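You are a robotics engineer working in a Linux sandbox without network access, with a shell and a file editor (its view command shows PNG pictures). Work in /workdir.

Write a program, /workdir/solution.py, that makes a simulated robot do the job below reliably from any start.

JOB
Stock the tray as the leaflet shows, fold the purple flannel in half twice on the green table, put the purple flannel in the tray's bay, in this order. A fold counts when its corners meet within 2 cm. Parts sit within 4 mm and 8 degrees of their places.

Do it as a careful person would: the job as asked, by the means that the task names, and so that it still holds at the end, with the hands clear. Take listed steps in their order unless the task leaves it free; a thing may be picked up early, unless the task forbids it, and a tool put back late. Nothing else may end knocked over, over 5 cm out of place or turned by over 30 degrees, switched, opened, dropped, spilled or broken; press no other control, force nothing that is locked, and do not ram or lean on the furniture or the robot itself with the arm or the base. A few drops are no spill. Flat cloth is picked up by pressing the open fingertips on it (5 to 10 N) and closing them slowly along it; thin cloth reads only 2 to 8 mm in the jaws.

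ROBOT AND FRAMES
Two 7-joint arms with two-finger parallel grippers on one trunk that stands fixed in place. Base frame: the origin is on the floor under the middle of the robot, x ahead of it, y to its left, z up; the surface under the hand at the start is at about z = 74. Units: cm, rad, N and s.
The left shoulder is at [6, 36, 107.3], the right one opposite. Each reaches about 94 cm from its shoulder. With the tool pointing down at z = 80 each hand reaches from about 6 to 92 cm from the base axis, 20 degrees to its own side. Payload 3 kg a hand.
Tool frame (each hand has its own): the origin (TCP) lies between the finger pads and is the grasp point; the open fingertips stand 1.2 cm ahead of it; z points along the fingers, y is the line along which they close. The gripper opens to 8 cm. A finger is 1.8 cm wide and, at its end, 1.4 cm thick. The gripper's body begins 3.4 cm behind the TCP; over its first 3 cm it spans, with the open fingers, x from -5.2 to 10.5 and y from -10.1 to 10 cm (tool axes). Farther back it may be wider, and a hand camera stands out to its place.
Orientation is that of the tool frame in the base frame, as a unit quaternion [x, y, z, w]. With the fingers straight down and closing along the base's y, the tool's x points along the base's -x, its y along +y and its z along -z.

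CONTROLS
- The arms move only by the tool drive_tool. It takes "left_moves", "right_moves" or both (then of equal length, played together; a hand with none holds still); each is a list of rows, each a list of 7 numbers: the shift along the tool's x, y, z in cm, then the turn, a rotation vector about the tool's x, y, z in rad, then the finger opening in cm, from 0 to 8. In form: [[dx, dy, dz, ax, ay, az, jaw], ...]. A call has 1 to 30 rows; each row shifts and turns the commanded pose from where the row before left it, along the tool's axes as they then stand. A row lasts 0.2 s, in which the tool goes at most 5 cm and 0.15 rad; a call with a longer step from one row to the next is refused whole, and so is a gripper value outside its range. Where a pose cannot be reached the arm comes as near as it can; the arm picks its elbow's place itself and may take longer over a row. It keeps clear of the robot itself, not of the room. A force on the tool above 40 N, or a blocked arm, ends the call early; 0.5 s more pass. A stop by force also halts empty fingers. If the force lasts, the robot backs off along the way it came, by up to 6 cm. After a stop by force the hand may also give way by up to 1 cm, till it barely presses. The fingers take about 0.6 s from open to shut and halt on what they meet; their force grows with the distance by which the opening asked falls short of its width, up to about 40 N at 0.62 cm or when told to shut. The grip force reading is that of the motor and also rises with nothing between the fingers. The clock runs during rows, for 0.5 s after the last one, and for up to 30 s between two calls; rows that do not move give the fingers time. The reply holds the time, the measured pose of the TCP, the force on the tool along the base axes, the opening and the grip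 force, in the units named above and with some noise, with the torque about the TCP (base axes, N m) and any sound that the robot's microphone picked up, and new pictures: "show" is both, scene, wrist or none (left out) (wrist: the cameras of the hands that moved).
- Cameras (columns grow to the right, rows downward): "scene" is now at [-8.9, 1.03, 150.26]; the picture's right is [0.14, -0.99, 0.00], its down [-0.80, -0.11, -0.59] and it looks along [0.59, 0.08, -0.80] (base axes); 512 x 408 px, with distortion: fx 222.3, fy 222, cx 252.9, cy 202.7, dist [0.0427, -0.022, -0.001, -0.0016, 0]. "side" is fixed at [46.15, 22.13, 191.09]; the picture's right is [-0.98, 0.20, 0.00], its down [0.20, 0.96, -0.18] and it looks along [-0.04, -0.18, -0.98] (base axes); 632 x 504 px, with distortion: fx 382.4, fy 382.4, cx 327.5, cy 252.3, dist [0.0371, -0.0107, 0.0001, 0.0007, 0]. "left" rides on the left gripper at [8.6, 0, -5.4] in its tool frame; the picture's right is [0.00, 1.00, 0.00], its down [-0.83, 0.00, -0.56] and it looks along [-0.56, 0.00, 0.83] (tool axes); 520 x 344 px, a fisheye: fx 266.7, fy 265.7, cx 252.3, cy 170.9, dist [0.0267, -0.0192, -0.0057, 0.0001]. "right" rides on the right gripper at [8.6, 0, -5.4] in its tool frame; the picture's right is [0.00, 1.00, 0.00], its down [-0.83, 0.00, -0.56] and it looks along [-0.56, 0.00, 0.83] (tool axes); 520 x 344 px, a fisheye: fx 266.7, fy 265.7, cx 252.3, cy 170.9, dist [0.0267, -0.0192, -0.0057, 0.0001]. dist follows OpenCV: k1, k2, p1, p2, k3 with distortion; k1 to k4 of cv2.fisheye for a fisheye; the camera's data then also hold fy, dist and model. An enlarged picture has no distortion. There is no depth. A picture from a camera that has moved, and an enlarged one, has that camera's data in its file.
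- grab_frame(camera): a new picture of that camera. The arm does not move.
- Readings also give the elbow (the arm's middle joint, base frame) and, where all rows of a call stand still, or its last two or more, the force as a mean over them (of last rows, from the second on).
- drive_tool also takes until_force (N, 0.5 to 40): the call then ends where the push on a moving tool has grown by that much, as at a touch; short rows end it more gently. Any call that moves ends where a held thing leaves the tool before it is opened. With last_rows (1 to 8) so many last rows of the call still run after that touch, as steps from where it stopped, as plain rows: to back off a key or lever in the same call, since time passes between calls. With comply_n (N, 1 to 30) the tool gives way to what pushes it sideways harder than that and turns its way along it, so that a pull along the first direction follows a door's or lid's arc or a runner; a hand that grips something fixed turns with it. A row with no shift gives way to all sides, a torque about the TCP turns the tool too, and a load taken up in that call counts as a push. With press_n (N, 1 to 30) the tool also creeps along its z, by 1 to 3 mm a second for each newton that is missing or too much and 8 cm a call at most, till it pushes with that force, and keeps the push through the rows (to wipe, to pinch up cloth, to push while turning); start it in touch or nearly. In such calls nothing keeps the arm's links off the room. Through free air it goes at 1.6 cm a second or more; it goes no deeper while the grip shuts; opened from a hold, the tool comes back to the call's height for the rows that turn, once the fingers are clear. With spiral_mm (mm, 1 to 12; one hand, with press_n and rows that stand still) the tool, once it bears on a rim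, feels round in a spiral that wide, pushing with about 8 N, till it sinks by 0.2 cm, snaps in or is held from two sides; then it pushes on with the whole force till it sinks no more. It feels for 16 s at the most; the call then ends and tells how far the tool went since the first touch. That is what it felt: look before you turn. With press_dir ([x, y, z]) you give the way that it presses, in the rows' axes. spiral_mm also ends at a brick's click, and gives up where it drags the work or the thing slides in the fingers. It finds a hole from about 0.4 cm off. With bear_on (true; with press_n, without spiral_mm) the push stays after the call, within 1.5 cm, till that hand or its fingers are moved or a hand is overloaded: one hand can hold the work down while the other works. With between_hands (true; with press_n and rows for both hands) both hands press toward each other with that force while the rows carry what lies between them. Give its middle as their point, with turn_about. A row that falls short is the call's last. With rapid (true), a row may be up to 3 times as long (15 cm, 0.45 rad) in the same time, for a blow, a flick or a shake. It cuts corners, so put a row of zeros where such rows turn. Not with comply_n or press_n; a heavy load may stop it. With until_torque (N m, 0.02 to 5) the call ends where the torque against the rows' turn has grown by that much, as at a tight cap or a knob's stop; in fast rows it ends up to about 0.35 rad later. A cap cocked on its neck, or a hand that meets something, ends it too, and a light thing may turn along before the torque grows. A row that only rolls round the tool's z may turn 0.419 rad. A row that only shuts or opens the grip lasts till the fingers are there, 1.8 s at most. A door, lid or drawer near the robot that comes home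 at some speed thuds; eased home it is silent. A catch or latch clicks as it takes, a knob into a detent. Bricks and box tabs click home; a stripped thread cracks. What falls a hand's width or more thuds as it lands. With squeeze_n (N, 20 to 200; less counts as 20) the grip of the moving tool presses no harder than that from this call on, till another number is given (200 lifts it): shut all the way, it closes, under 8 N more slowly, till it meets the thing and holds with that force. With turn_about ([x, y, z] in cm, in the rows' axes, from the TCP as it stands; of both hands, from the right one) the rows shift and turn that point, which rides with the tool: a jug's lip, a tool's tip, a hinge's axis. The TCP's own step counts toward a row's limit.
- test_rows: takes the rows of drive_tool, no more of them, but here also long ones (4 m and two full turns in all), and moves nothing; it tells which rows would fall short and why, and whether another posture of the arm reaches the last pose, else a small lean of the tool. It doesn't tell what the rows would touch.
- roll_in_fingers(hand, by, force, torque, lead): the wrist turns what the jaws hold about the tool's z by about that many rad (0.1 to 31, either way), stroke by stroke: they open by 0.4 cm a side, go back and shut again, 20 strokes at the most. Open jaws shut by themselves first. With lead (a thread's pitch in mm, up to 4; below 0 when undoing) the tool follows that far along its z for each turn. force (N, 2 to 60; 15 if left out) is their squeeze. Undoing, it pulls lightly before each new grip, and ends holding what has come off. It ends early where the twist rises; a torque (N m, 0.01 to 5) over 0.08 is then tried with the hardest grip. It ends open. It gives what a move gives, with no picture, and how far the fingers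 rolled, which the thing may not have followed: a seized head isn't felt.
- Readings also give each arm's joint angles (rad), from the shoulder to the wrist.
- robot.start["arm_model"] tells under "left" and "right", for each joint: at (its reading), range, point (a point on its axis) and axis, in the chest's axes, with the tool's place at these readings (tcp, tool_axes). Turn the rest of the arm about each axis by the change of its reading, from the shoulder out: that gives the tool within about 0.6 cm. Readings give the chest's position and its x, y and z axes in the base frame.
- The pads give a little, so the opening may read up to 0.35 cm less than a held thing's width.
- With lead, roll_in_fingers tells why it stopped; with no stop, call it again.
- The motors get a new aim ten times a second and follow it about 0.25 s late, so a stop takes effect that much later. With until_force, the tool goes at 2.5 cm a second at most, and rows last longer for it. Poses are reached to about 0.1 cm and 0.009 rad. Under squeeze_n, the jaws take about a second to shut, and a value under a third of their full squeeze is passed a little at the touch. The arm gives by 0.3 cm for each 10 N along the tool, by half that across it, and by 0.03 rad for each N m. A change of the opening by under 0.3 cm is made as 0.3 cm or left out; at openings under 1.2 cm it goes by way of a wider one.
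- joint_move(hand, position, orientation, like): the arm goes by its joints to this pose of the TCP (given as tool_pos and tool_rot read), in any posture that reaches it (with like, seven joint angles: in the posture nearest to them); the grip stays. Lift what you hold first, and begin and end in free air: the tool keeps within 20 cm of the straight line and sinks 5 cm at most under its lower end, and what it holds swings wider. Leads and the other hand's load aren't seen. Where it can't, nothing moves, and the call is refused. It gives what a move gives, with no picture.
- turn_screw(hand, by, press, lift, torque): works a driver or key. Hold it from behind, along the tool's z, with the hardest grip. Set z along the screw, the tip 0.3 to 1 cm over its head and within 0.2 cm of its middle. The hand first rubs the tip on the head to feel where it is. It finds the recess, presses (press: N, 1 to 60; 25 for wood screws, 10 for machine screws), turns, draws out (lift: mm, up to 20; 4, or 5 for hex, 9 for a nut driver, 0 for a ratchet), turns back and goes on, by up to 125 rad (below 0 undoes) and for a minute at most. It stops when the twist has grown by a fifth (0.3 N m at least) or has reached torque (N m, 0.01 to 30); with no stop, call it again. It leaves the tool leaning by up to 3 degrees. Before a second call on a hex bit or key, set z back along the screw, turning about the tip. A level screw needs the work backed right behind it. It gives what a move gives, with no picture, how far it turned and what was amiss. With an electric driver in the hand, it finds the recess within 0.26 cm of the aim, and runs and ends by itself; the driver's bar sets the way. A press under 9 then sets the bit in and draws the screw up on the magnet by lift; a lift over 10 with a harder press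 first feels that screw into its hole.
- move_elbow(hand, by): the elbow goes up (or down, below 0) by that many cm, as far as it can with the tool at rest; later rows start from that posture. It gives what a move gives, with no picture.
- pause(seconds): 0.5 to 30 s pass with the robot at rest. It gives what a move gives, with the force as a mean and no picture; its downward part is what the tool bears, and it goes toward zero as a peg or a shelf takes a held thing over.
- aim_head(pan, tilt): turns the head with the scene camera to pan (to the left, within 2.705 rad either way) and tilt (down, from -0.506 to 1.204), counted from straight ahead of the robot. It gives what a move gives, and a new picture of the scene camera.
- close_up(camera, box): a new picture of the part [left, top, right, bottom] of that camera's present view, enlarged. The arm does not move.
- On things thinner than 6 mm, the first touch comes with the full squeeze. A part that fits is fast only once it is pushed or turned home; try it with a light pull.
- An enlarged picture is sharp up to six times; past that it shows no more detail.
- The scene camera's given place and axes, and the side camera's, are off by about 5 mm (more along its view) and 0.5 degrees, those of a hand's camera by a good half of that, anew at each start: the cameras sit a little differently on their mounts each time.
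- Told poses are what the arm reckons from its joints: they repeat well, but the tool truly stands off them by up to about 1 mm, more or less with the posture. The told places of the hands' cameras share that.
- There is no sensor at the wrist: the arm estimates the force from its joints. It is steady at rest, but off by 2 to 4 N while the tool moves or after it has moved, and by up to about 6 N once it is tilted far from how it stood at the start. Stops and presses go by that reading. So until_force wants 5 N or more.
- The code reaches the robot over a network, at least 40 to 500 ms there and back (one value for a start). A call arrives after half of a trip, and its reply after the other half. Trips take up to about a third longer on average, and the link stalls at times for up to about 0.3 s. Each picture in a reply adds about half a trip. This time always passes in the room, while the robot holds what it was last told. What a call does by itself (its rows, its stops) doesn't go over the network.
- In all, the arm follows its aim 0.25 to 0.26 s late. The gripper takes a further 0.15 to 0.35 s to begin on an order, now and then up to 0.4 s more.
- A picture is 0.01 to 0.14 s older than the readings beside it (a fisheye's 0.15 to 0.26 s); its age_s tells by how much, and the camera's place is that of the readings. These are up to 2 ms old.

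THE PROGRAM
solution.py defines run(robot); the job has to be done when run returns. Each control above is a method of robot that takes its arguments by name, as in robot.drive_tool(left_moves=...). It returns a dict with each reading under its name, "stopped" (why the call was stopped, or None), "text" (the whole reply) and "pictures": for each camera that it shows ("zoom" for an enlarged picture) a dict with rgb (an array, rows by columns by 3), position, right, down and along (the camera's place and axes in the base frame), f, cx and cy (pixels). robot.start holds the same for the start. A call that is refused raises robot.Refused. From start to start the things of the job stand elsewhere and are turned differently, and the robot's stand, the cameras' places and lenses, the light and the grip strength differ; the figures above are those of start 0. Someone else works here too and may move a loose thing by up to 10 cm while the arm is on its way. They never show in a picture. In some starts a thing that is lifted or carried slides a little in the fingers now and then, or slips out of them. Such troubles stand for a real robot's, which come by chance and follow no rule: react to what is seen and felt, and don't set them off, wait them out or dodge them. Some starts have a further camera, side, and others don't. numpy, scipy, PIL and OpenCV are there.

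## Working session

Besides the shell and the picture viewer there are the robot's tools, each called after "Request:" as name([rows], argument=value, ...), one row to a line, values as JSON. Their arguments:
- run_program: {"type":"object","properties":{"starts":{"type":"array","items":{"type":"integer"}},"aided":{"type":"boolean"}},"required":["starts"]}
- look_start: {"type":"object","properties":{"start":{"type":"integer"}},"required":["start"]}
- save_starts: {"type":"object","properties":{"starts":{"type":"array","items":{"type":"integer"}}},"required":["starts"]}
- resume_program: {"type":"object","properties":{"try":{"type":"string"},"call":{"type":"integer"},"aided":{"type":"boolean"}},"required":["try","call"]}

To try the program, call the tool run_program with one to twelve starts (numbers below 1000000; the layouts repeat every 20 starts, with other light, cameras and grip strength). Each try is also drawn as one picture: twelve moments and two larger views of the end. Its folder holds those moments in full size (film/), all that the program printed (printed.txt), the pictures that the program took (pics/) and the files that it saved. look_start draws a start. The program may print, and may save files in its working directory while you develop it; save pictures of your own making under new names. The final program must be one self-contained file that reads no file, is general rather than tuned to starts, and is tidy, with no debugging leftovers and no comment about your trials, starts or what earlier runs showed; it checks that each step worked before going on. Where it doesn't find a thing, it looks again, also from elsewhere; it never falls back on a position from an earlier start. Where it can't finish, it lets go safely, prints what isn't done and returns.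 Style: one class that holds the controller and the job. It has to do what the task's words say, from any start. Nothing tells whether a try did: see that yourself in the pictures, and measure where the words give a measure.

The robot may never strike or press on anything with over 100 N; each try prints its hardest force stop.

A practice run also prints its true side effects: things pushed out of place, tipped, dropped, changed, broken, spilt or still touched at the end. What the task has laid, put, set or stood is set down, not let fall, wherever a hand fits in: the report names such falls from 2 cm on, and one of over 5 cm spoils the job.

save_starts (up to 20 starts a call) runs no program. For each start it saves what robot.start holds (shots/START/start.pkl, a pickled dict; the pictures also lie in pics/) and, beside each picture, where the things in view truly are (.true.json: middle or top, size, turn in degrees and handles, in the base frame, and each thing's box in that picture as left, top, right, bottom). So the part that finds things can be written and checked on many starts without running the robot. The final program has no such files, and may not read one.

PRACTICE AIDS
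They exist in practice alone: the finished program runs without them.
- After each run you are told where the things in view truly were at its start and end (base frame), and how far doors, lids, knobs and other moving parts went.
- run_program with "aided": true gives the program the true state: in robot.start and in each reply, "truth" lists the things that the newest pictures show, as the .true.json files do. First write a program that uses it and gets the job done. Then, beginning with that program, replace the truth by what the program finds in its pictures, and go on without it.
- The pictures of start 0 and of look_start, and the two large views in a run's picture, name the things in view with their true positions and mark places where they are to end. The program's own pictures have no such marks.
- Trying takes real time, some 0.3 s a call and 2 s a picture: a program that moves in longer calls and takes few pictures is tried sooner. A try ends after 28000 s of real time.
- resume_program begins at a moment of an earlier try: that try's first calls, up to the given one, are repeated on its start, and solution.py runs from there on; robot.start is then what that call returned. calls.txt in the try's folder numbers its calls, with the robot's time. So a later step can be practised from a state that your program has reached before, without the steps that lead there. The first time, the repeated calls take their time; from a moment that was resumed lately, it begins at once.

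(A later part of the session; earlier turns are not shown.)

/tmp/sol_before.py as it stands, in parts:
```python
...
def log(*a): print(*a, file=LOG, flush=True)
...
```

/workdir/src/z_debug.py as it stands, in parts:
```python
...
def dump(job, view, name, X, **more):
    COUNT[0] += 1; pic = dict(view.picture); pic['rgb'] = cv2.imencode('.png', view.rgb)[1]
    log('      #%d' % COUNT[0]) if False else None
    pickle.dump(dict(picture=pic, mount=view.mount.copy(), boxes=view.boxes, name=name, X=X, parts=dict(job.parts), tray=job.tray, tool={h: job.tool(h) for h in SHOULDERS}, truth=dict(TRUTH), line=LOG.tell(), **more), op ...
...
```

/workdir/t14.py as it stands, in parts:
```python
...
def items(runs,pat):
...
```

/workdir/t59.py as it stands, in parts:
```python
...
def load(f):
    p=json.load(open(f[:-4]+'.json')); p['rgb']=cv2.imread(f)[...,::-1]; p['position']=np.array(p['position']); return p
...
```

View /workdir/runs/047_start211/film.png

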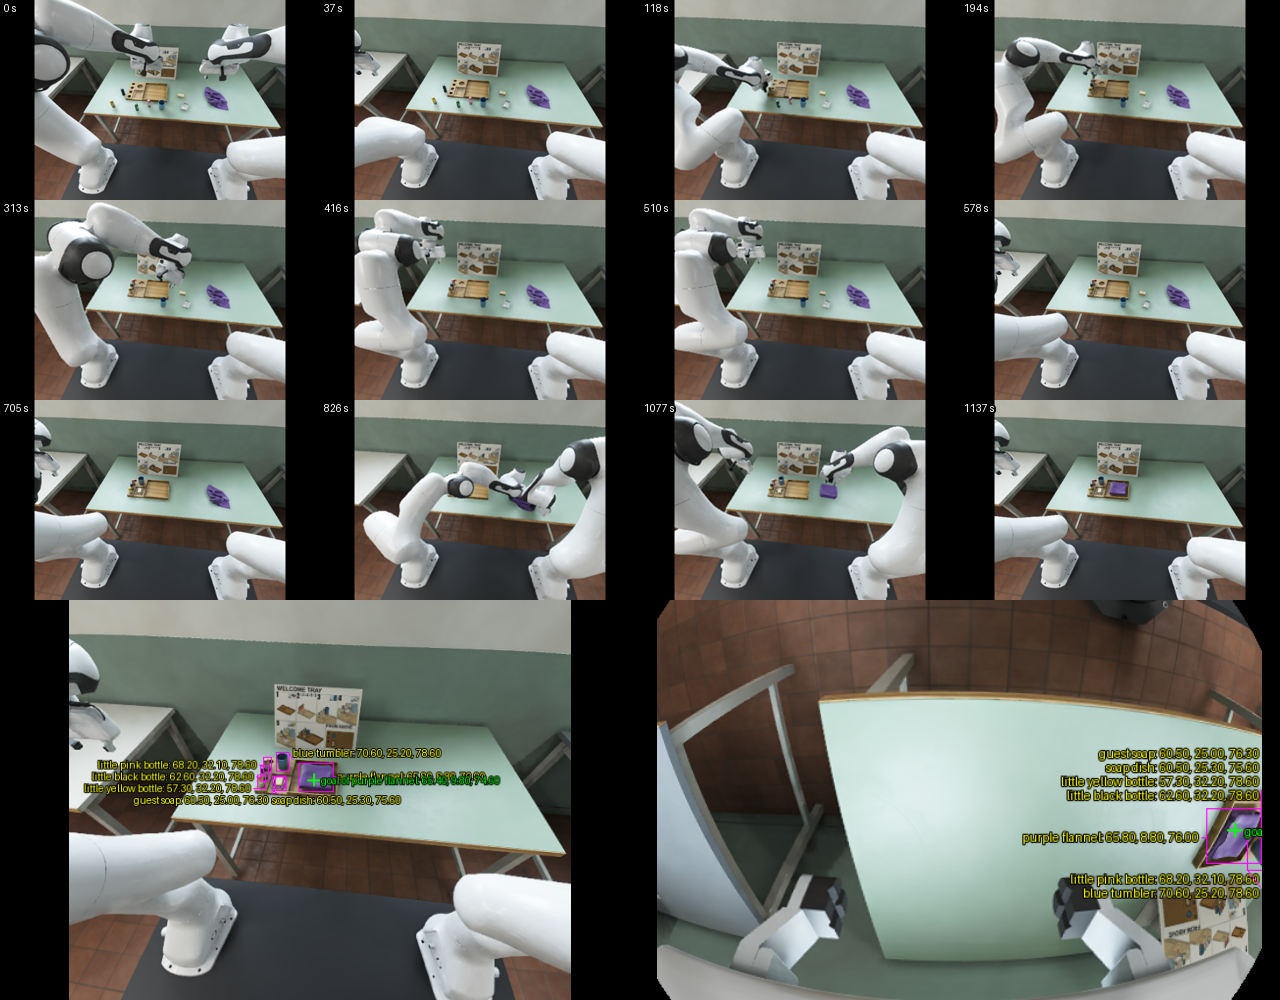

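```bash
cd /workdir && sed -n 55,112p runs/047_start211/calls.txt | awk '{printf "%s:%s:%s ", $1,$2,substr($4,1,5)}'; echo; ls runs/047_start211/pics | grep png | sed -n 20,60p | tr '\n' ' '; cat runs/047_start211/pics/$(ls runs/047_start211/pics | grep json | sed -n 30p); ls *.py | tr '\n' ' '
```

```text
55:118.0:drive 56:122.5:drive 57:122.8:grab_ 58:125.8:drive 59:128.8:drive 60:130.3:drive 61:132.3:drive 62:132.6:grab_ 63:136.2:drive 64:136.5:grab_ 65:140.4:drive 66:140.7:grab_ 67:142.4:drive 68:145.5:drive 69:145.8:grab_ 70:148.1:drive 71:152.2:drive 72:152.4:grab_ 73:154.8:drive 74:157.7:drive 75:159.1:drive 76:160.9:drive 77:161.2:grab_ 78:164.8:drive 79:165.1:grab_ 80:171.3:drive 81:171.6:grab_ 82:179.5:drive 83:181.9:drive 84:182.3:grab_ 85:183.7:drive 86:186.8:drive 87:187.1:grab_ 88:189.2:drive 89:193.8:drive 90:194.1:grab_ 91:200.2:drive 92:201.8:drive 93:203.3:drive 94:205.0:drive 95:207.0:drive 96:207.3:grab_ 97:212.1:drive 98:212.4:grab_ 99:215.8:drive 100:216.1:grab_ 101:220.9:drive 102:224.9:drive 103:227.9:drive 104:230.5:drive 105:232.5:drive 106:235.8:drive 107:236.1:grab_ 108:241.5:drive 109:242.8:aim_h 110:243.3:grab_ 111:246.1:close 112:246.7:close 
029_left.png 032_left.png 036_left.png 040_left.png 054_left.png 056_left.png 059_left.png 061_left.png 064_left.png 067_left.png 071_left.png 077_left.png 080_left.png 083_left.png 086_left.png 090_left.png 096_left.png 098_left.png 101_left.png 105_left.png 108_left.png 112_left.png 119_left.png 121_left.png 124_left.png 132_left.png 135_scene.png 136_scene.png 137_zoom.png 138_zoom.png 139_zoom.png 141_left.png 144_left.png 146_left.png 150_left.png 153_left.png 155_left.png 157_left.png 159_left.png 161_left.png 164_scene.png {"position": [54.56, 34.75, 89.83], "right": [0.2974, 0.9547, -0.0004],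 "down": [0.786, -0.2446, 0.5678], "along": [0.5421, -0.1692, -0.8231], "f": 266.7, "cx": 252.3, "cy": 170.9, "fy": 265.7, "dist": [0.0267, -0.0192, -0.0057, 0.0001], "model": "fisheye", "age_s": 0.222}base.py build.py cam.py cv.py dv.py e1.py e10.py e11.py e12.py e13.py e14.py e15.py e16.py e17.py e18.py e2.py e3.py e4.py e46.py e47.py e5.py e6.py e7.py e8.py e9.py ed.py fitlib.py g1.py g2.py g3.py g4.py g5.py ga.py gb.py gc.py gd.py ge.py ge2.py gf.py gg.py gh.py gi.py gj.py gk.py gl.py gs.py gv.py ik.py m.py m_car.py m_cloth.py m_cre.py m_exp.py m_lay.py m_path.py m_sq.py m_str.py m_top.py m_var.py m_wal.py mk.py mont.py p1.py p10.py p11.py p12.py p2.py p3.py p4.py p5.py p6.py p7.py p8.py p9.py solution.py summ.py t1.py t10.py t11.py t12.py t13.py t14.py t15.py t16.py t17.py t18.py t19.py t2.py t20.py t21.py t22.py t23.py t24.py t25.py t26.py t27.py t28.py t29.py t3.py t30.py t31.py t32.py t33.py t34.py t35.py t36.py t37.py t38.py t39.py t4.py t40.py t41.py t42.py t43.py t44.py t45.py t46.py t47.py t48.py t49.py t5.py t50.py t51.py t52.py t53.py t54.py t55.py t56.py t57.py t58.py t59.py t6.py t60.py t61.py t62.py t63.py t64.py t65.py t66.py t67.py t7.py t8.py t9.py tt.py 
```

```bash
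cd /workdir && cat > mt.py <<'EOF'
import sys, json, glob, cv2, numpy as np
d=sys.argv[1]; lo,hi=int(sys.argv[2]),int(sys.argv[3]); sc=float(sys.argv[4]) if len(sys.argv)>4 else 0.7
cols=int(sys.argv[5]) if len(sys.argv)>5 else 4
ims=[]
for f in sorted(glob.glob(d+'/pics/*.png')):
    n=int(f.split('/')[-1][:3])
    if lo<=n<=hi:
        im=cv2.imread(f); j=json.load(open(f[:-3]+'json'))
        im=cv2.resize(im,(int(520*sc),int(344*sc)),interpolation=cv2.INTER_AREA)
        cv2.putText(im,f.split('/')[-1][:-4]+' '+str(np.round(j['position']).astype(int).tolist()),(3,12),0,0.42,(0,0,255),1)
        ims.append(im)
while len(ims)%cols: ims.append(ims[0]*0)
cv2.imwrite('/tmp/mt.png',np.vstack([np.hstack(ims[i:i+cols]) for i in range(0,len(ims),cols)]))
EOF
python3 mt.py runs/047_start211 98 132 0.75 3
```

```text
(no output)
```

View /tmp/mt.png

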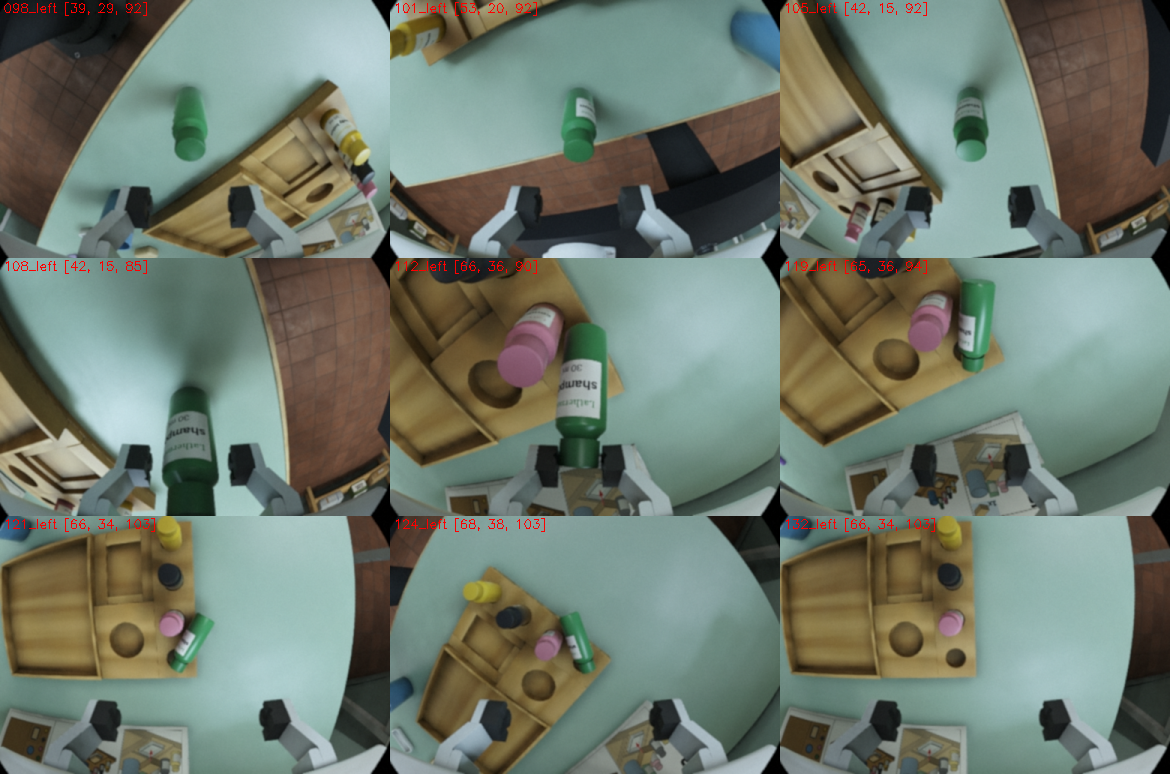

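```bash
cd /workdir && grep -v "#DBG" src/a2_cloth.py; for s in 210 220 221; do ls runs/047_start$s/pics | grep png | tail -60 | grep left | tail -6 | tr '\n' ' '; echo; done; cat src/z_debug.py | sed -n 25,57p
```

```text
def table_top(view, points):
    """At which of the points the view shows the table's top, green or in glare."""
    return (share(view, 'table', points) > 0.08) | (sample(view.colour[..., 2], project(view, points)) > 0.1)


def find_table(view):
    """The x of the table's front edge, and the y to which its top goes on to the right and to the left."""
    points = at(grid(np.arange(10, 90, 0.5), span(120, 0.5)), TABLE)
    flannel, ys = share(view, 'flannel', points) > 0.08, points[0, :, 1]
    rows = (flannel | (share(view, 'table', points) > 0.08))[:, abs(ys + 20) < 25].mean(1)
    front = max(range(12, 100), key=lambda row: rows[row:row + 12].sum() - rows[row - 12:row].sum())
    top = flannel | table_top(view, points)
    gaps = ys[gaussian_filter1d(top[front + 4:front + 32].mean(0), 2) < 0.2]
    return points[front, 0, 0], max(gaps[gaps < -20], default=ys[0]), min(gaps[gaps > 50], default=ys[-1])


def flannel_outline(view, z=TABLE + 0.3):
    """The flannel's silhouette on the level z, as points OUTLINE_STEP apart and whether each is a true edge."""
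    def largest_patch(xs, ys):
        points = at(grid(xs, ys), z)
        pixels = project(view, points)
        purple = np.uint8(sample(view.colours['flannel'], pixels) * in_picture(view, pixels) > 0.5)
        purple = cv2.morphologyEx(purple, cv2.MORPH_CLOSE, np.ones((3, 3), np.uint8))
        contours = cv2.findContours(purple, cv2.RETR_EXTERNAL, cv2.CHAIN_APPROX_NONE)[0]
        contour = max(contours, key=cv2.contourArea, default=np.zeros((0, 1, 2), int))[:, 0]
        return points[contour[:, 1], contour[:, 0], :2]

    rough = largest_patch(np.arange(10, 110, 0.5), np.arange(-110, 70, 0.5))
    if len(rough) < 30:
        return None
    edge = largest_patch(*[np.arange(low - 1.5, high + 1.5, 0.08) for low, high in zip(rough.min(0), rough.max(0))])
    edge = gaussian_filter1d(edge, 2, axis=0, mode='wrap')
    area = cv2.contourArea(np.float32(edge), oriented=True)
    edge = edge[::1 if area > 0 else -1]
    points, tangents = trace(edge, int(cv2.arcLength(np.float32(edge), True) / OUTLINE_STEP))
    beside = at(points + 0.4 * tangents[:, ::-1] * (1, -1), z)
    return SimpleNamespace(points=points, tangents=tangents, seen=in_sight(view, beside), area=abs(area),
                           middle=(points.min(0) + points.max(0)) / 2)


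def line_through(points):
    """A point of the line that fits the points, its direction along them, and their largest distance from it."""
    middle = points.mean(0)
    way, across = np.linalg.svd(points - middle, full_matrices=False)[2]
    return middle, way * np.sign(way @ (points[-1] - points[0])), abs((points - middle) @ across).max()


def outline_corners(outline):
    """The outline's corners in its order. A corner of flat, single cloth has a flaw of about 1 or less."""
    points, count = outline.points, len(outline.points)
    before, after = (unit(np.roll(points, way * round(2 / OUTLINE_STEP), axis=0) - points) for way in (1, -1))
    bend = ((before * after).sum(1) + 1) * (after[:, 0] * before[:, 1] > after[:, 1] * before[:, 0])
    corners = []
    for i in np.flatnonzero((bend > 0.35) & (bend == maximum_filter1d(bend, round(4 / OUTLINE_STEP), mode='wrap'))):
        sides = [(i + way * np.arange(round(0.7 / OUTLINE_STEP), round(5 / OUTLINE_STEP))) % count for way in (-1, 1)]
        sides = [side[np.logical_and.accumulate(outline.seen[side])] for side in sides]
        if min(map(len, sides)) * OUTLINE_STEP < 1.2:
            continue
        (a, u, wave_a), (b, v, wave_b) = (line_through(points[side]) for side in sides)
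        angle = np.degrees(np.arccos(np.clip(u @ v, -1, 1)))
        if 35 < angle < 140:
            tip = a + u * np.linalg.solve(np.stack([u, -v], 1), b - a)[0]
            blunt = norm(points - tip, axis=1).min()
            corners.append(SimpleNamespace(
                index=i, tip=tip if blunt < 0.8 else points[i], inward=unit(u + v),
                flaw=abs(angle - 90) / 15 + blunt / 0.5 + (wave_a + wave_b) / 0.5))
    return corners


def outline_flanks(outline):
    """The rim's farthest points in eight directions, which serve as corners where no real one will do."""
    ways = bearing(np.arange(0, 360, 45)).T
    return [SimpleNamespace(tip=outline.points[i], inward=-way, flaw=4.0)
            for way, i in zip(ways, (outline.points @ ways.T).argmax(0)) if outline.seen[i]]


def flannel_edges(outline, corners):
    """Pairs of corners, best first, that a whole and fairly straight edge of the flannel joins."""
    pairs = []
    for a, b in itertools.permutations(corners, 2):
        length, chord = (b.index - a.index) % len(outline.points) * OUTLINE_STEP, norm(a.tip - b.tip)
        if abs(length - SIDE) < 2.5 and chord > 0.85 * SIDE and max(a.flaw, b.flaw) < 3.5:
            pairs.append((a.flaw + b.flaw + abs(length - SIDE) + (length - chord) / 2, a, b))
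    return [pair[1:] for pair in sorted(pairs, key=lambda pair: pair[0])]


def side_offset(outline, start, along, inward, length, reach):
    """How far inward of its expected line a side of the flannel runs; None if it doesn't show within reach."""
    far, off = (outline.points - start) @ along, (outline.points - start) @ inward
    side = outline.seen & (far > 0.6) & (far < length) & (abs(off) < reach)
    side &= (outline.tangents[:, ::-1] * (-1, 1)) @ inward > 0.9
    return np.median(off[side]) if side.sum() * OUTLINE_STEP >= 1.2 else None


def fit_corner(outline, tip, sides, lengths=(9, 9)):
    """Fits a square corner that is expected at tip, its sides along the given directions; None if they don't show."""
    for reach in (2.2, 0.9):
        offsets = [outline and side_offset(outline, tip, along, inward, length, reach)
                   for along, inward, length in zip(sides, sides[::-1], lengths)]
        if None in offsets:
            return None
        tip = tip + offsets[0] * sides[1] + offsets[1] * sides[0]
    return tip


def flannel_box(outline, yaw):
    """The rectangle round the outline whose depth runs nearest to yaw, and how well the outline fills it."""
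    along = bearing(wrap(cv2.minAreaRect(np.float32(outline.points))[2], yaw, 90))
    axes = np.array([along, along[::-1] * (-1, 1)])
    low, high = np.percentile(outline.points @ axes.T, (3, 97), axis=0)
    return SimpleNamespace(middle=(low + high) / 2 @ axes, axes=axes, size=high - low,
                           fill=outline.area / np.prod(high - low))


def top_layer_short(view, yaw):
    """How far, near the packet's free corner, the top layer ends short of the layer that stands out farthest."""
    outline = flannel_outline(view, PACKET_TOP)
    if outline is None:
        return np.inf
    box, ways = flannel_box(outline, yaw), np.arange(0, 9, 0.05)
    start = box.middle + (1.5 - box.size[0] / 2, box.size[1] / 2 - 6) @ box.axes
    pixels = project(view, at(start + grid(np.arange(0, 2.5, 0.1), ways) @ box.axes, PACKET_TOP))
    level = gaussian_filter1d(sample(view.colour[..., 2], pixels), 2, axis=0)
    fall = np.pad(level[:, :-6] - level[:, 6:], ((0, 0), (3, 3)))
    step = (fall > 0.13) & (fall >= maximum_filter1d(fall, 7, axis=1))
    whole = len(ways) - 1 - (sample(view.colours['flannel'], pixels) > 0.5)[:, ::-1].argmax(1)
    top = np.minimum(np.where(step.any(1), step.argmax(1), len(ways)), whole)
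    return np.median(ways[whole]) - np.median(ways[top])


def flannel_moved(before, after, near):
    """Whether two views disagree on where the flannel lies about that place."""
    points = at(grid(span(8, 0.4), span(8, 0.4)) + near, TABLE + 0.4)
    seen = in_sight(before, points) & in_sight(after, points)
    changed = (share(before, 'flannel', points) > 0.5) != (share(after, 'flannel', points) > 0.5)
    return (changed & seen).sum() > 0.13 * seen.sum()
315_left.png 317_left.png 319_left.png 327_left.png 330_left.png 419_left.png 
306_left.png 308_left.png 310_left.png 318_left.png 320_left.png 323_left.png 
369_left.png 371_left.png 379_left.png 382_left.png 388_left.png 390_left.png 
    X = standing(tr['centre'], tr['yaw'] + 90)
    for n in SHAPES:
        t = TRUTH[NM[n]]; g = X @ inv(job.tray) @ job.goal(n)
        log('FINAL', n, apply(inv(g), t['centre']) - SHAPES[n].middle, 'yaw', t['yaw'] - tr['yaw'], 'tilt', t['tilt'])
_run = run
def run(robot):
    import traceback
    try: _run(robot)
    except Exception:
        log(traceback.format_exc()[-900:]); print('EXC')
SPOIL = (0,); CAP = [840]
def cloth(job, view, tag, **more):
    t = TRUTH.get('purple flannel'); s = ''
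    if t:
        C = np.array(t['own_corners']); s = 'open %s own %s' % (t.get('lies_open'), C.tolist())
        if tag == 'see' and job.folds:
            D = norm(C[:, None, :2] - C[None, :, :2], axis=-1)
            s += ' GAP %.2f' % (D.max() if job.folds == 2 else np.sort(D, axis=1)[:, 1].max())
    log('  ' + tag, s); dump(job, view, 'cloth', None, **more)
def layers(self, tag, view=None):
    if 'truth' not in self.robot.start and view is None: return
    view = view or self.look('left'); s = ''; C = G = None
    if 'purple flannel' in TRUTH:
        C = np.array(TRUTH['purple flannel']['own_corners'])
        if getattr(self, 'o', None) is None:
            k = C[:, 2].argmin(); w = 1 if C[(k + 1) % 4, 2] < C[k - 1, 2] else -1
            self.o = (k + w * np.arange(4)) % 4
        C = apply(inv(self.tray), C[self.o]); G = norm(C[:, None, :2] - C[None, :, :2], axis=-1).max()
        s = 'G%.2f %s %s' % (G, C[0].round(1).tolist(), (C[1:] - C[0]).round(1).tolist())
    log('  @%-6s' % tag, s.replace(', ', ','))
    if tag not in ('shut', 'down'): dump(self, view, 'cloth', None, tag=tag, order=getattr(self, 'o', None))
    return G, C
WelcomeTrayJob.layers = layers
```

```bash
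cd /workdir && cat > pk.py <<'EOF'
import sys, json, glob, cv2, numpy as np
import solution as S
def load(f):
    j=json.load(open(f[:-3]+'json')); j['rgb']=cv2.imread(f)[...,::-1].copy()
    for k in ('position','right','down','along'): j[k]=np.array(j[k])
    return j
def posts(d):
    out=[]
    for f in sorted(glob.glob(d+'/pics/*_left.png')):
        j=json.load(open(f[:-3]+'json'))
        if abs(j['position'][2]-93.6)<0.4 and int(f.split('/')[-1][:3])>200 and j['along'][0]>0.4 and abs(j['along'][1])<0.15: out.append(f)
    return out
if __name__=='__main__':
    ims=[]
    for s in sys.argv[1:]:
        for f in posts('runs/047_start'+s)[-2:]:
            im=cv2.imread(f); print(f, json.load(open(f[:-3]+'json'))['position'])
            im=cv2.resize(im[0:300,60:460],None,fx=1.5,fy=1.5,interpolation=cv2.INTER_CUBIC)
            cv2.putText(im,s+' '+f[-12:-4],(3,14),0,0.5,(0,0,255),1); ims.append(im)
    while len(ims)%2: ims.append(ims[0]*0)
    cv2.imwrite('/tmp/mt.png',np.vstack([np.hstack(ims[i:i+2]) for i in range(0,len(ims),2)]))
EOF
python3 pk.py 210 220 221 216
```

```text
runs/047_start210/pics/330_left.png [57.92, 11.57, 93.68]
runs/047_start220/pics/320_left.png [53.01, 0.98, 93.65]
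runs/047_start221/pics/382_left.png [68.79, 9.57, 93.69]
runs/047_start221/pics/388_left.png [68.84, 9.54, 93.66]
runs/047_start216/pics/376_left.png [47.22, 10.99, 93.57]
```

View /tmp/mt.png

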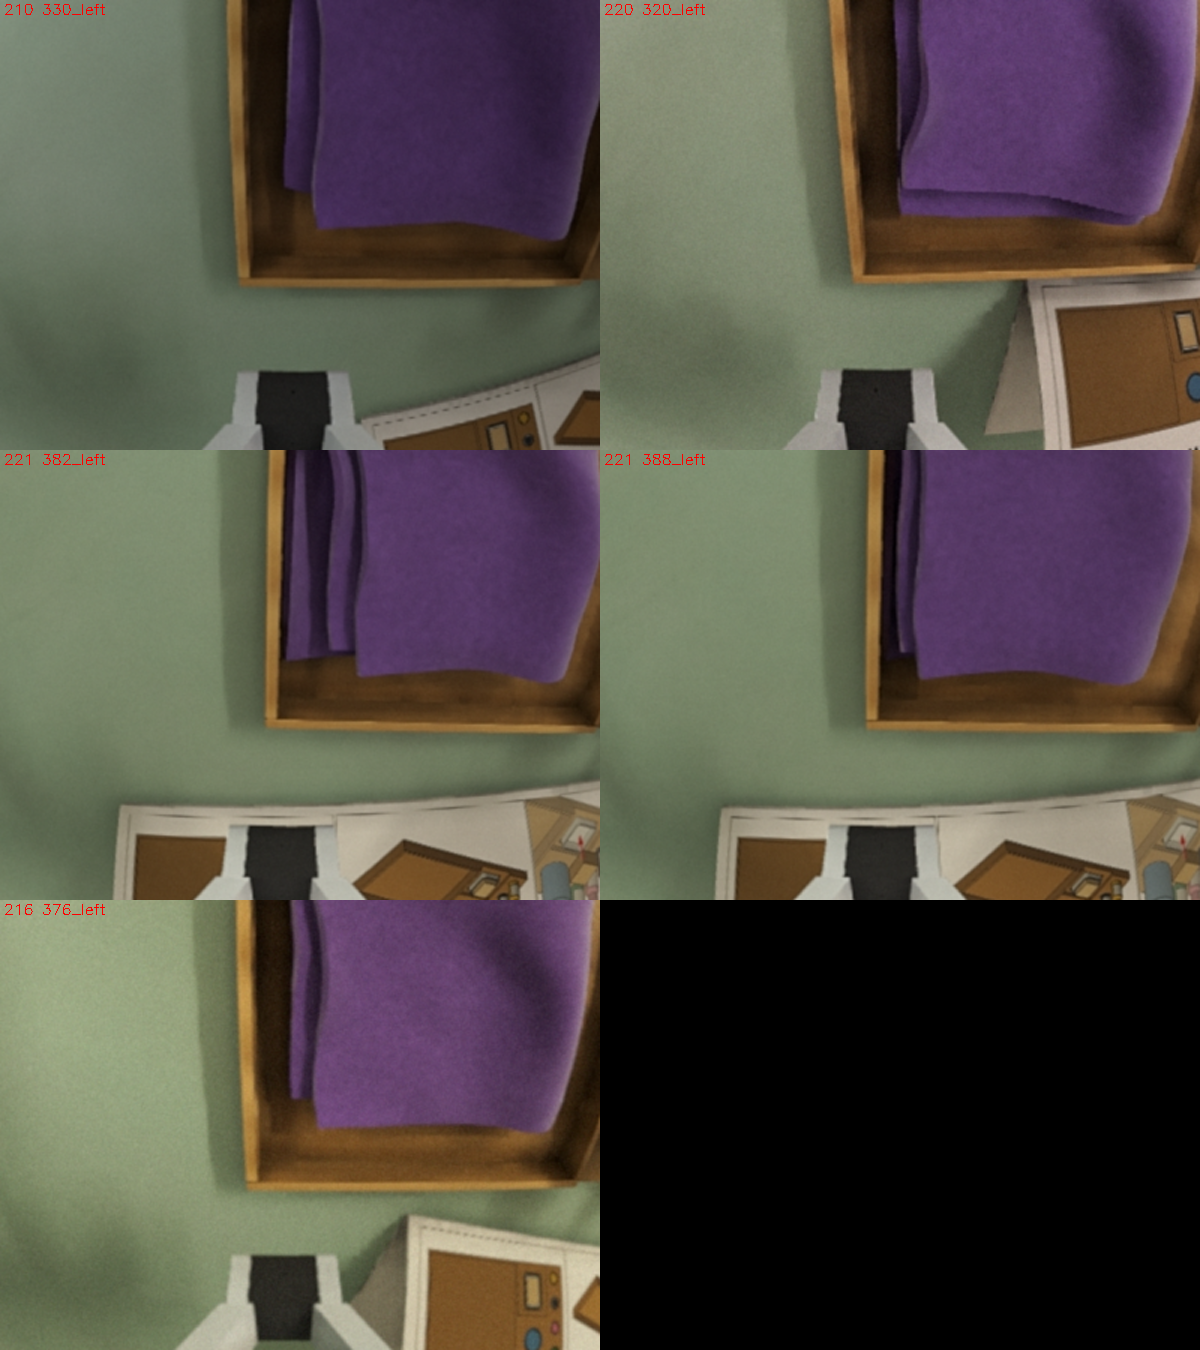

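```bash
cd /workdir; sed -n 1,24p src/z_debug.py | cut -c1-260; cat t67.py | head -50; grep -l "@mid" runs/*/log.txt | wc -l; grep -h "@mid" runs/04[3-6]*/log.txt | wc -l; grep -n "PINCHES\|PACKET_TOP =\|STROKES =\|ROUNDS =\|WALL =\|FLOOR =" src/*.py | head; grep -n "def pinch_pose" -A22 src/*.py | cut -d- -f3- | head -50
```

```text
import pickle, os
np.set_printoptions(precision=2, suppress=True, linewidth=200)
LOG = open('log.txt', 'w'); TRUTH = {}; COUNT = [0]
NM = {'yellow': 'little yellow bottle', 'black': 'little black bottle', 'pink': 'little pink bottle', 'green': 'little green bottle', 'tumbler': 'blue tumbler', 'dish': 'soap dish', 'soap': 'guest soap', 'tray': 'welcome tray', 'cloth': 'purple flannel'}
def log(*a): print(*a, file=LOG, flush=True)
def note(job, reply):
    for t in reply.get('truth', []): TRUTH[t['name']] = t
def err(name, X):
    t = TRUTH.get(NM[name])
    if t is None or X is None: return '' if X is None else 'at %s' % X[:3, 3]
    m = apply(X, (0, 0, 1.4) if name == 'tray' else SHAPES[name].middle)
    a = heading(X[:, 0]) - t['yaw'] + (90 if name in BOTTLES else -90)
    return 'E%s y%.0f t%.0f/%d' % (m - t['centre'], 0 if name == 'tumbler' else wrap(a, 0, 360 if name in BOTTLES else 180), tilt_of(X), t['tilt'])
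def dev(A, B):
    D = A @ inv(B); return '%s%s' % (D[:3, 3], np.degrees(Rotation.from_matrix(D[:3, :3]).as_rotvec()).round(0))
def dump(job, view, name, X, **more):
    COUNT[0] += 1; pic = dict(view.picture); pic['rgb'] = cv2.imencode('.png', view.rgb)[1]
    log('      #%d' % COUNT[0]) if False else None
    pickle.dump(dict(picture=pic, mount=view.mount.copy(), boxes=view.boxes, name=name, X=X, parts=dict(job.parts), tray=job.tray, tool={h: job.tool(h) for h in SHOULDERS}, truth=dict(TRUTH), line=LOG.tell(), **more), open('d%03d.pkl' % COUNT[0], 'wb'))
def final(job):
    tr = TRUTH.get('welcome tray')
    if tr is None: return
import glob,re
n=0
for run in sorted(glob.glob('runs/0[234][0-9]_*')):
    try: L=open(run+'/log.txt').read().splitlines()
    except: continue
    cur=None;n+=any(x.startswith('soap t') for x in L)
    for i,l in enumerate(L):
        m=re.match(r'(\w+) t \d',l)
        if m: cur=m.group(1)
        if 'LOST' in l:
            r=re.search(r'row (\d+)',L[i-1]);nx=next((x for x in L[i+1:i+4] if 'sight' in x or 'not seen' in x),'')
            fin=[x for x in L if x.startswith('FINAL '+cur)]
            print(run[5:].replace('_start','/'),cur,r and r.group(1),'|',re.sub(r'E\[.*\] y\S+','',nx).strip()[:30],'|',fin[0][6+len(cur):30+len(cur)] if fin else '')
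print(n)
38
54
src/a_vision.py:159:FLOOR, DECK, WALL = 0.6, 2.2, 2.8
src/a_vision.py:184:PACKET_TOP = TABLE + FLOOR + 2
src/b_plan.py:12:STROKES = 3
src/b_plan.py:13:ROUNDS = 45
src/b_plan.py:14:ROUNDS = 22  #DBG
src/b_plan.py:79:PINCHES = {1: (4.0, 4.5, 0, TABLE + 1.35), 2: (4.0, 4.7, 7, TABLE + 1.55), 4: (7.0, 7.8, 9.7, TABLE + 2.02)}
src/b_plan.py:86:    bite, opening, roll, z = PINCHES[layers]
src/b_plan.py:93:    Y = pose(X[:3, 3] + at(inward * (PINCHES[layers][1] / 2 - 0.2) * part, 0), (roll[1], -roll[0], 0))
src/d_cloth.py:31:        there = self.travel(hand, raised(pinch_pose(tip, inward, yaw, layers), 9), PINCHES[layers][1])
src/d_cloth.py:61:        opening = PINCHES[layers][1]
src/b_plan.py:84:def pinch_pose(tip, inward, yaw, layers):
    """The pose in which the open fingers straddle the flannel's rim; they close along inward, looking about yaw."""
    bite, opening, roll, z = PINCHES[layers]
    return hand_pose(at(tip + (bite - opening / 2) * inward, z), wrap(heading(inward) + 90, yaw, 180), roll * inward)


def closing_pose(X, inward, layers, part, scoop):
    """The pose part of the way through a pinch. To scoop, the hand rolls and keeps its outer finger on the table."""
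    roll = np.clip(18 * part - 3, 0, 11) * scoop * inward
    Y = pose(X[:3, 3] + at(inward * (PINCHES[layers][1] / 2 - 0.2) * part, 0), (roll[1], -roll[0], 0))
    return Y @ pose(-X[:3, 3]) @ X


def within_reach(hand, place, yaw, lean=(0, 0)):
    """The hand's pose there, leaning from or toward the shoulder as far as its reach needs."""
    outward = unit(np.array(place[:2]) - SHOULDERS[hand][:2])
    poses = [hand_pose(place, yaw, lean + extra * outward) for extra in sorted(range(-24, 29, 4), key=abs)]
    return max(poses, key=lambda X: min(reach_margin(hand, X), 1.5))


def side_by_side(poses):
    """Whether both arms get to their poses with ease, without one passing over the other hand or the chest."""
    ways = {hand: X[:2, 3] - SHOULDERS[hand][:2] for hand, X in poses.items()}
```

```bash
cd /workdir && cat > t70.py <<'EOF'
import glob, pickle, cv2, numpy as np, json
import solution as S
from solution import *
from pk import load, posts
T47={210:[[66.0,11.4,75.6],[67.3,12.9,77.5],[67.3,13.6,75.1],[67.1,13.6,75.9]],211:[[72.7,1.8,75.0],[72.5,2.7,76.6],[72.6,1.4,75.8],[72.2,1.3,75.2]],212:[[68.0,1.5,75.3],[67.9,1.4,76.8],[67.6,2.4,77.4],[67.1,1.9,74.9]],213:[[58.4,10.7,75.5],[57.3,10.0,76.0],[58.2,11.1,76.8],[58.5,10.5,74.9]],214:[[66.6,1.6,74.9],[66.8,2.0,77.6],[66.7,1.0,76.6],[66.4,1.2,75.6]],215:[[62.6,-2.1,74.9],[62.6,-2.1,77.3],[62.5,-1.7,76.4],[62.0,-2.5,75.2]],216:[[56.3,11.9,74.9],[57.0,12.7,77.4],[56.0,11.4,76.0],[55.6,12.0,75.5]],217:[[69.0,5.1,74.9],[68.1,5.1,76.6],[68.3,4.7,76.0],[68.6,5.2,75.4]],218:[[63.1,12.5,74.9],[62.2,12.8,77.8],[62.0,11.8,76.6],[62.3,11.9,75.2]],219:[[66.6,6.5,75.3],[67.0,6.0,75.7],[67.1,7.2,76.9],[66.9,7.0,74.9]],220:[[62.3,1.6,76.5],[60.6,1.7,77.3],[62.5,2.3,74.9],[62.7,1.8,75.4]],221:[[77.8,9.9,75.6],[76.6,11.5,75.8],[76.9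,10.7,76.7],[77.9,11.6,77.4]]}
D=[]
for run in sorted(glob.glob('runs/0[34][0-9]_*')):
    try: L=open(run+'/log.txt').read()
    except: continue
    if '@mid' not in L: continue
    for f in sorted(glob.glob(run+'/d*.pkl'))[-40:]:
        d=pickle.load(open(f,'rb'))
        if d.get('tag')=='mid' and 'purple flannel' in d['truth'] and abs(d['picture']['position'][2]-93.6)<0.6:
            p=dict(d['picture']); p['rgb']=cv2.imdecode(p['rgb'],1)
            D.append((run[5:].replace('_start','/')+':'+f[-7:-4],p,d['mount'],np.array(d['truth']['purple flannel']['own_corners'])))
for s,C in T47.items():
    f=posts('runs/047_start%d'%s)
    if f: D.append(('047/%d'%s,load(f[-1]),np.zeros(6),np.array(C)))
pickle.dump(D,open('mid.pkl','wb')); print(len(D))
EOF
time python3 t70.py
```

```text
127
real	0m1.857s
user	0m1.219s
sys	0m0.322s
```

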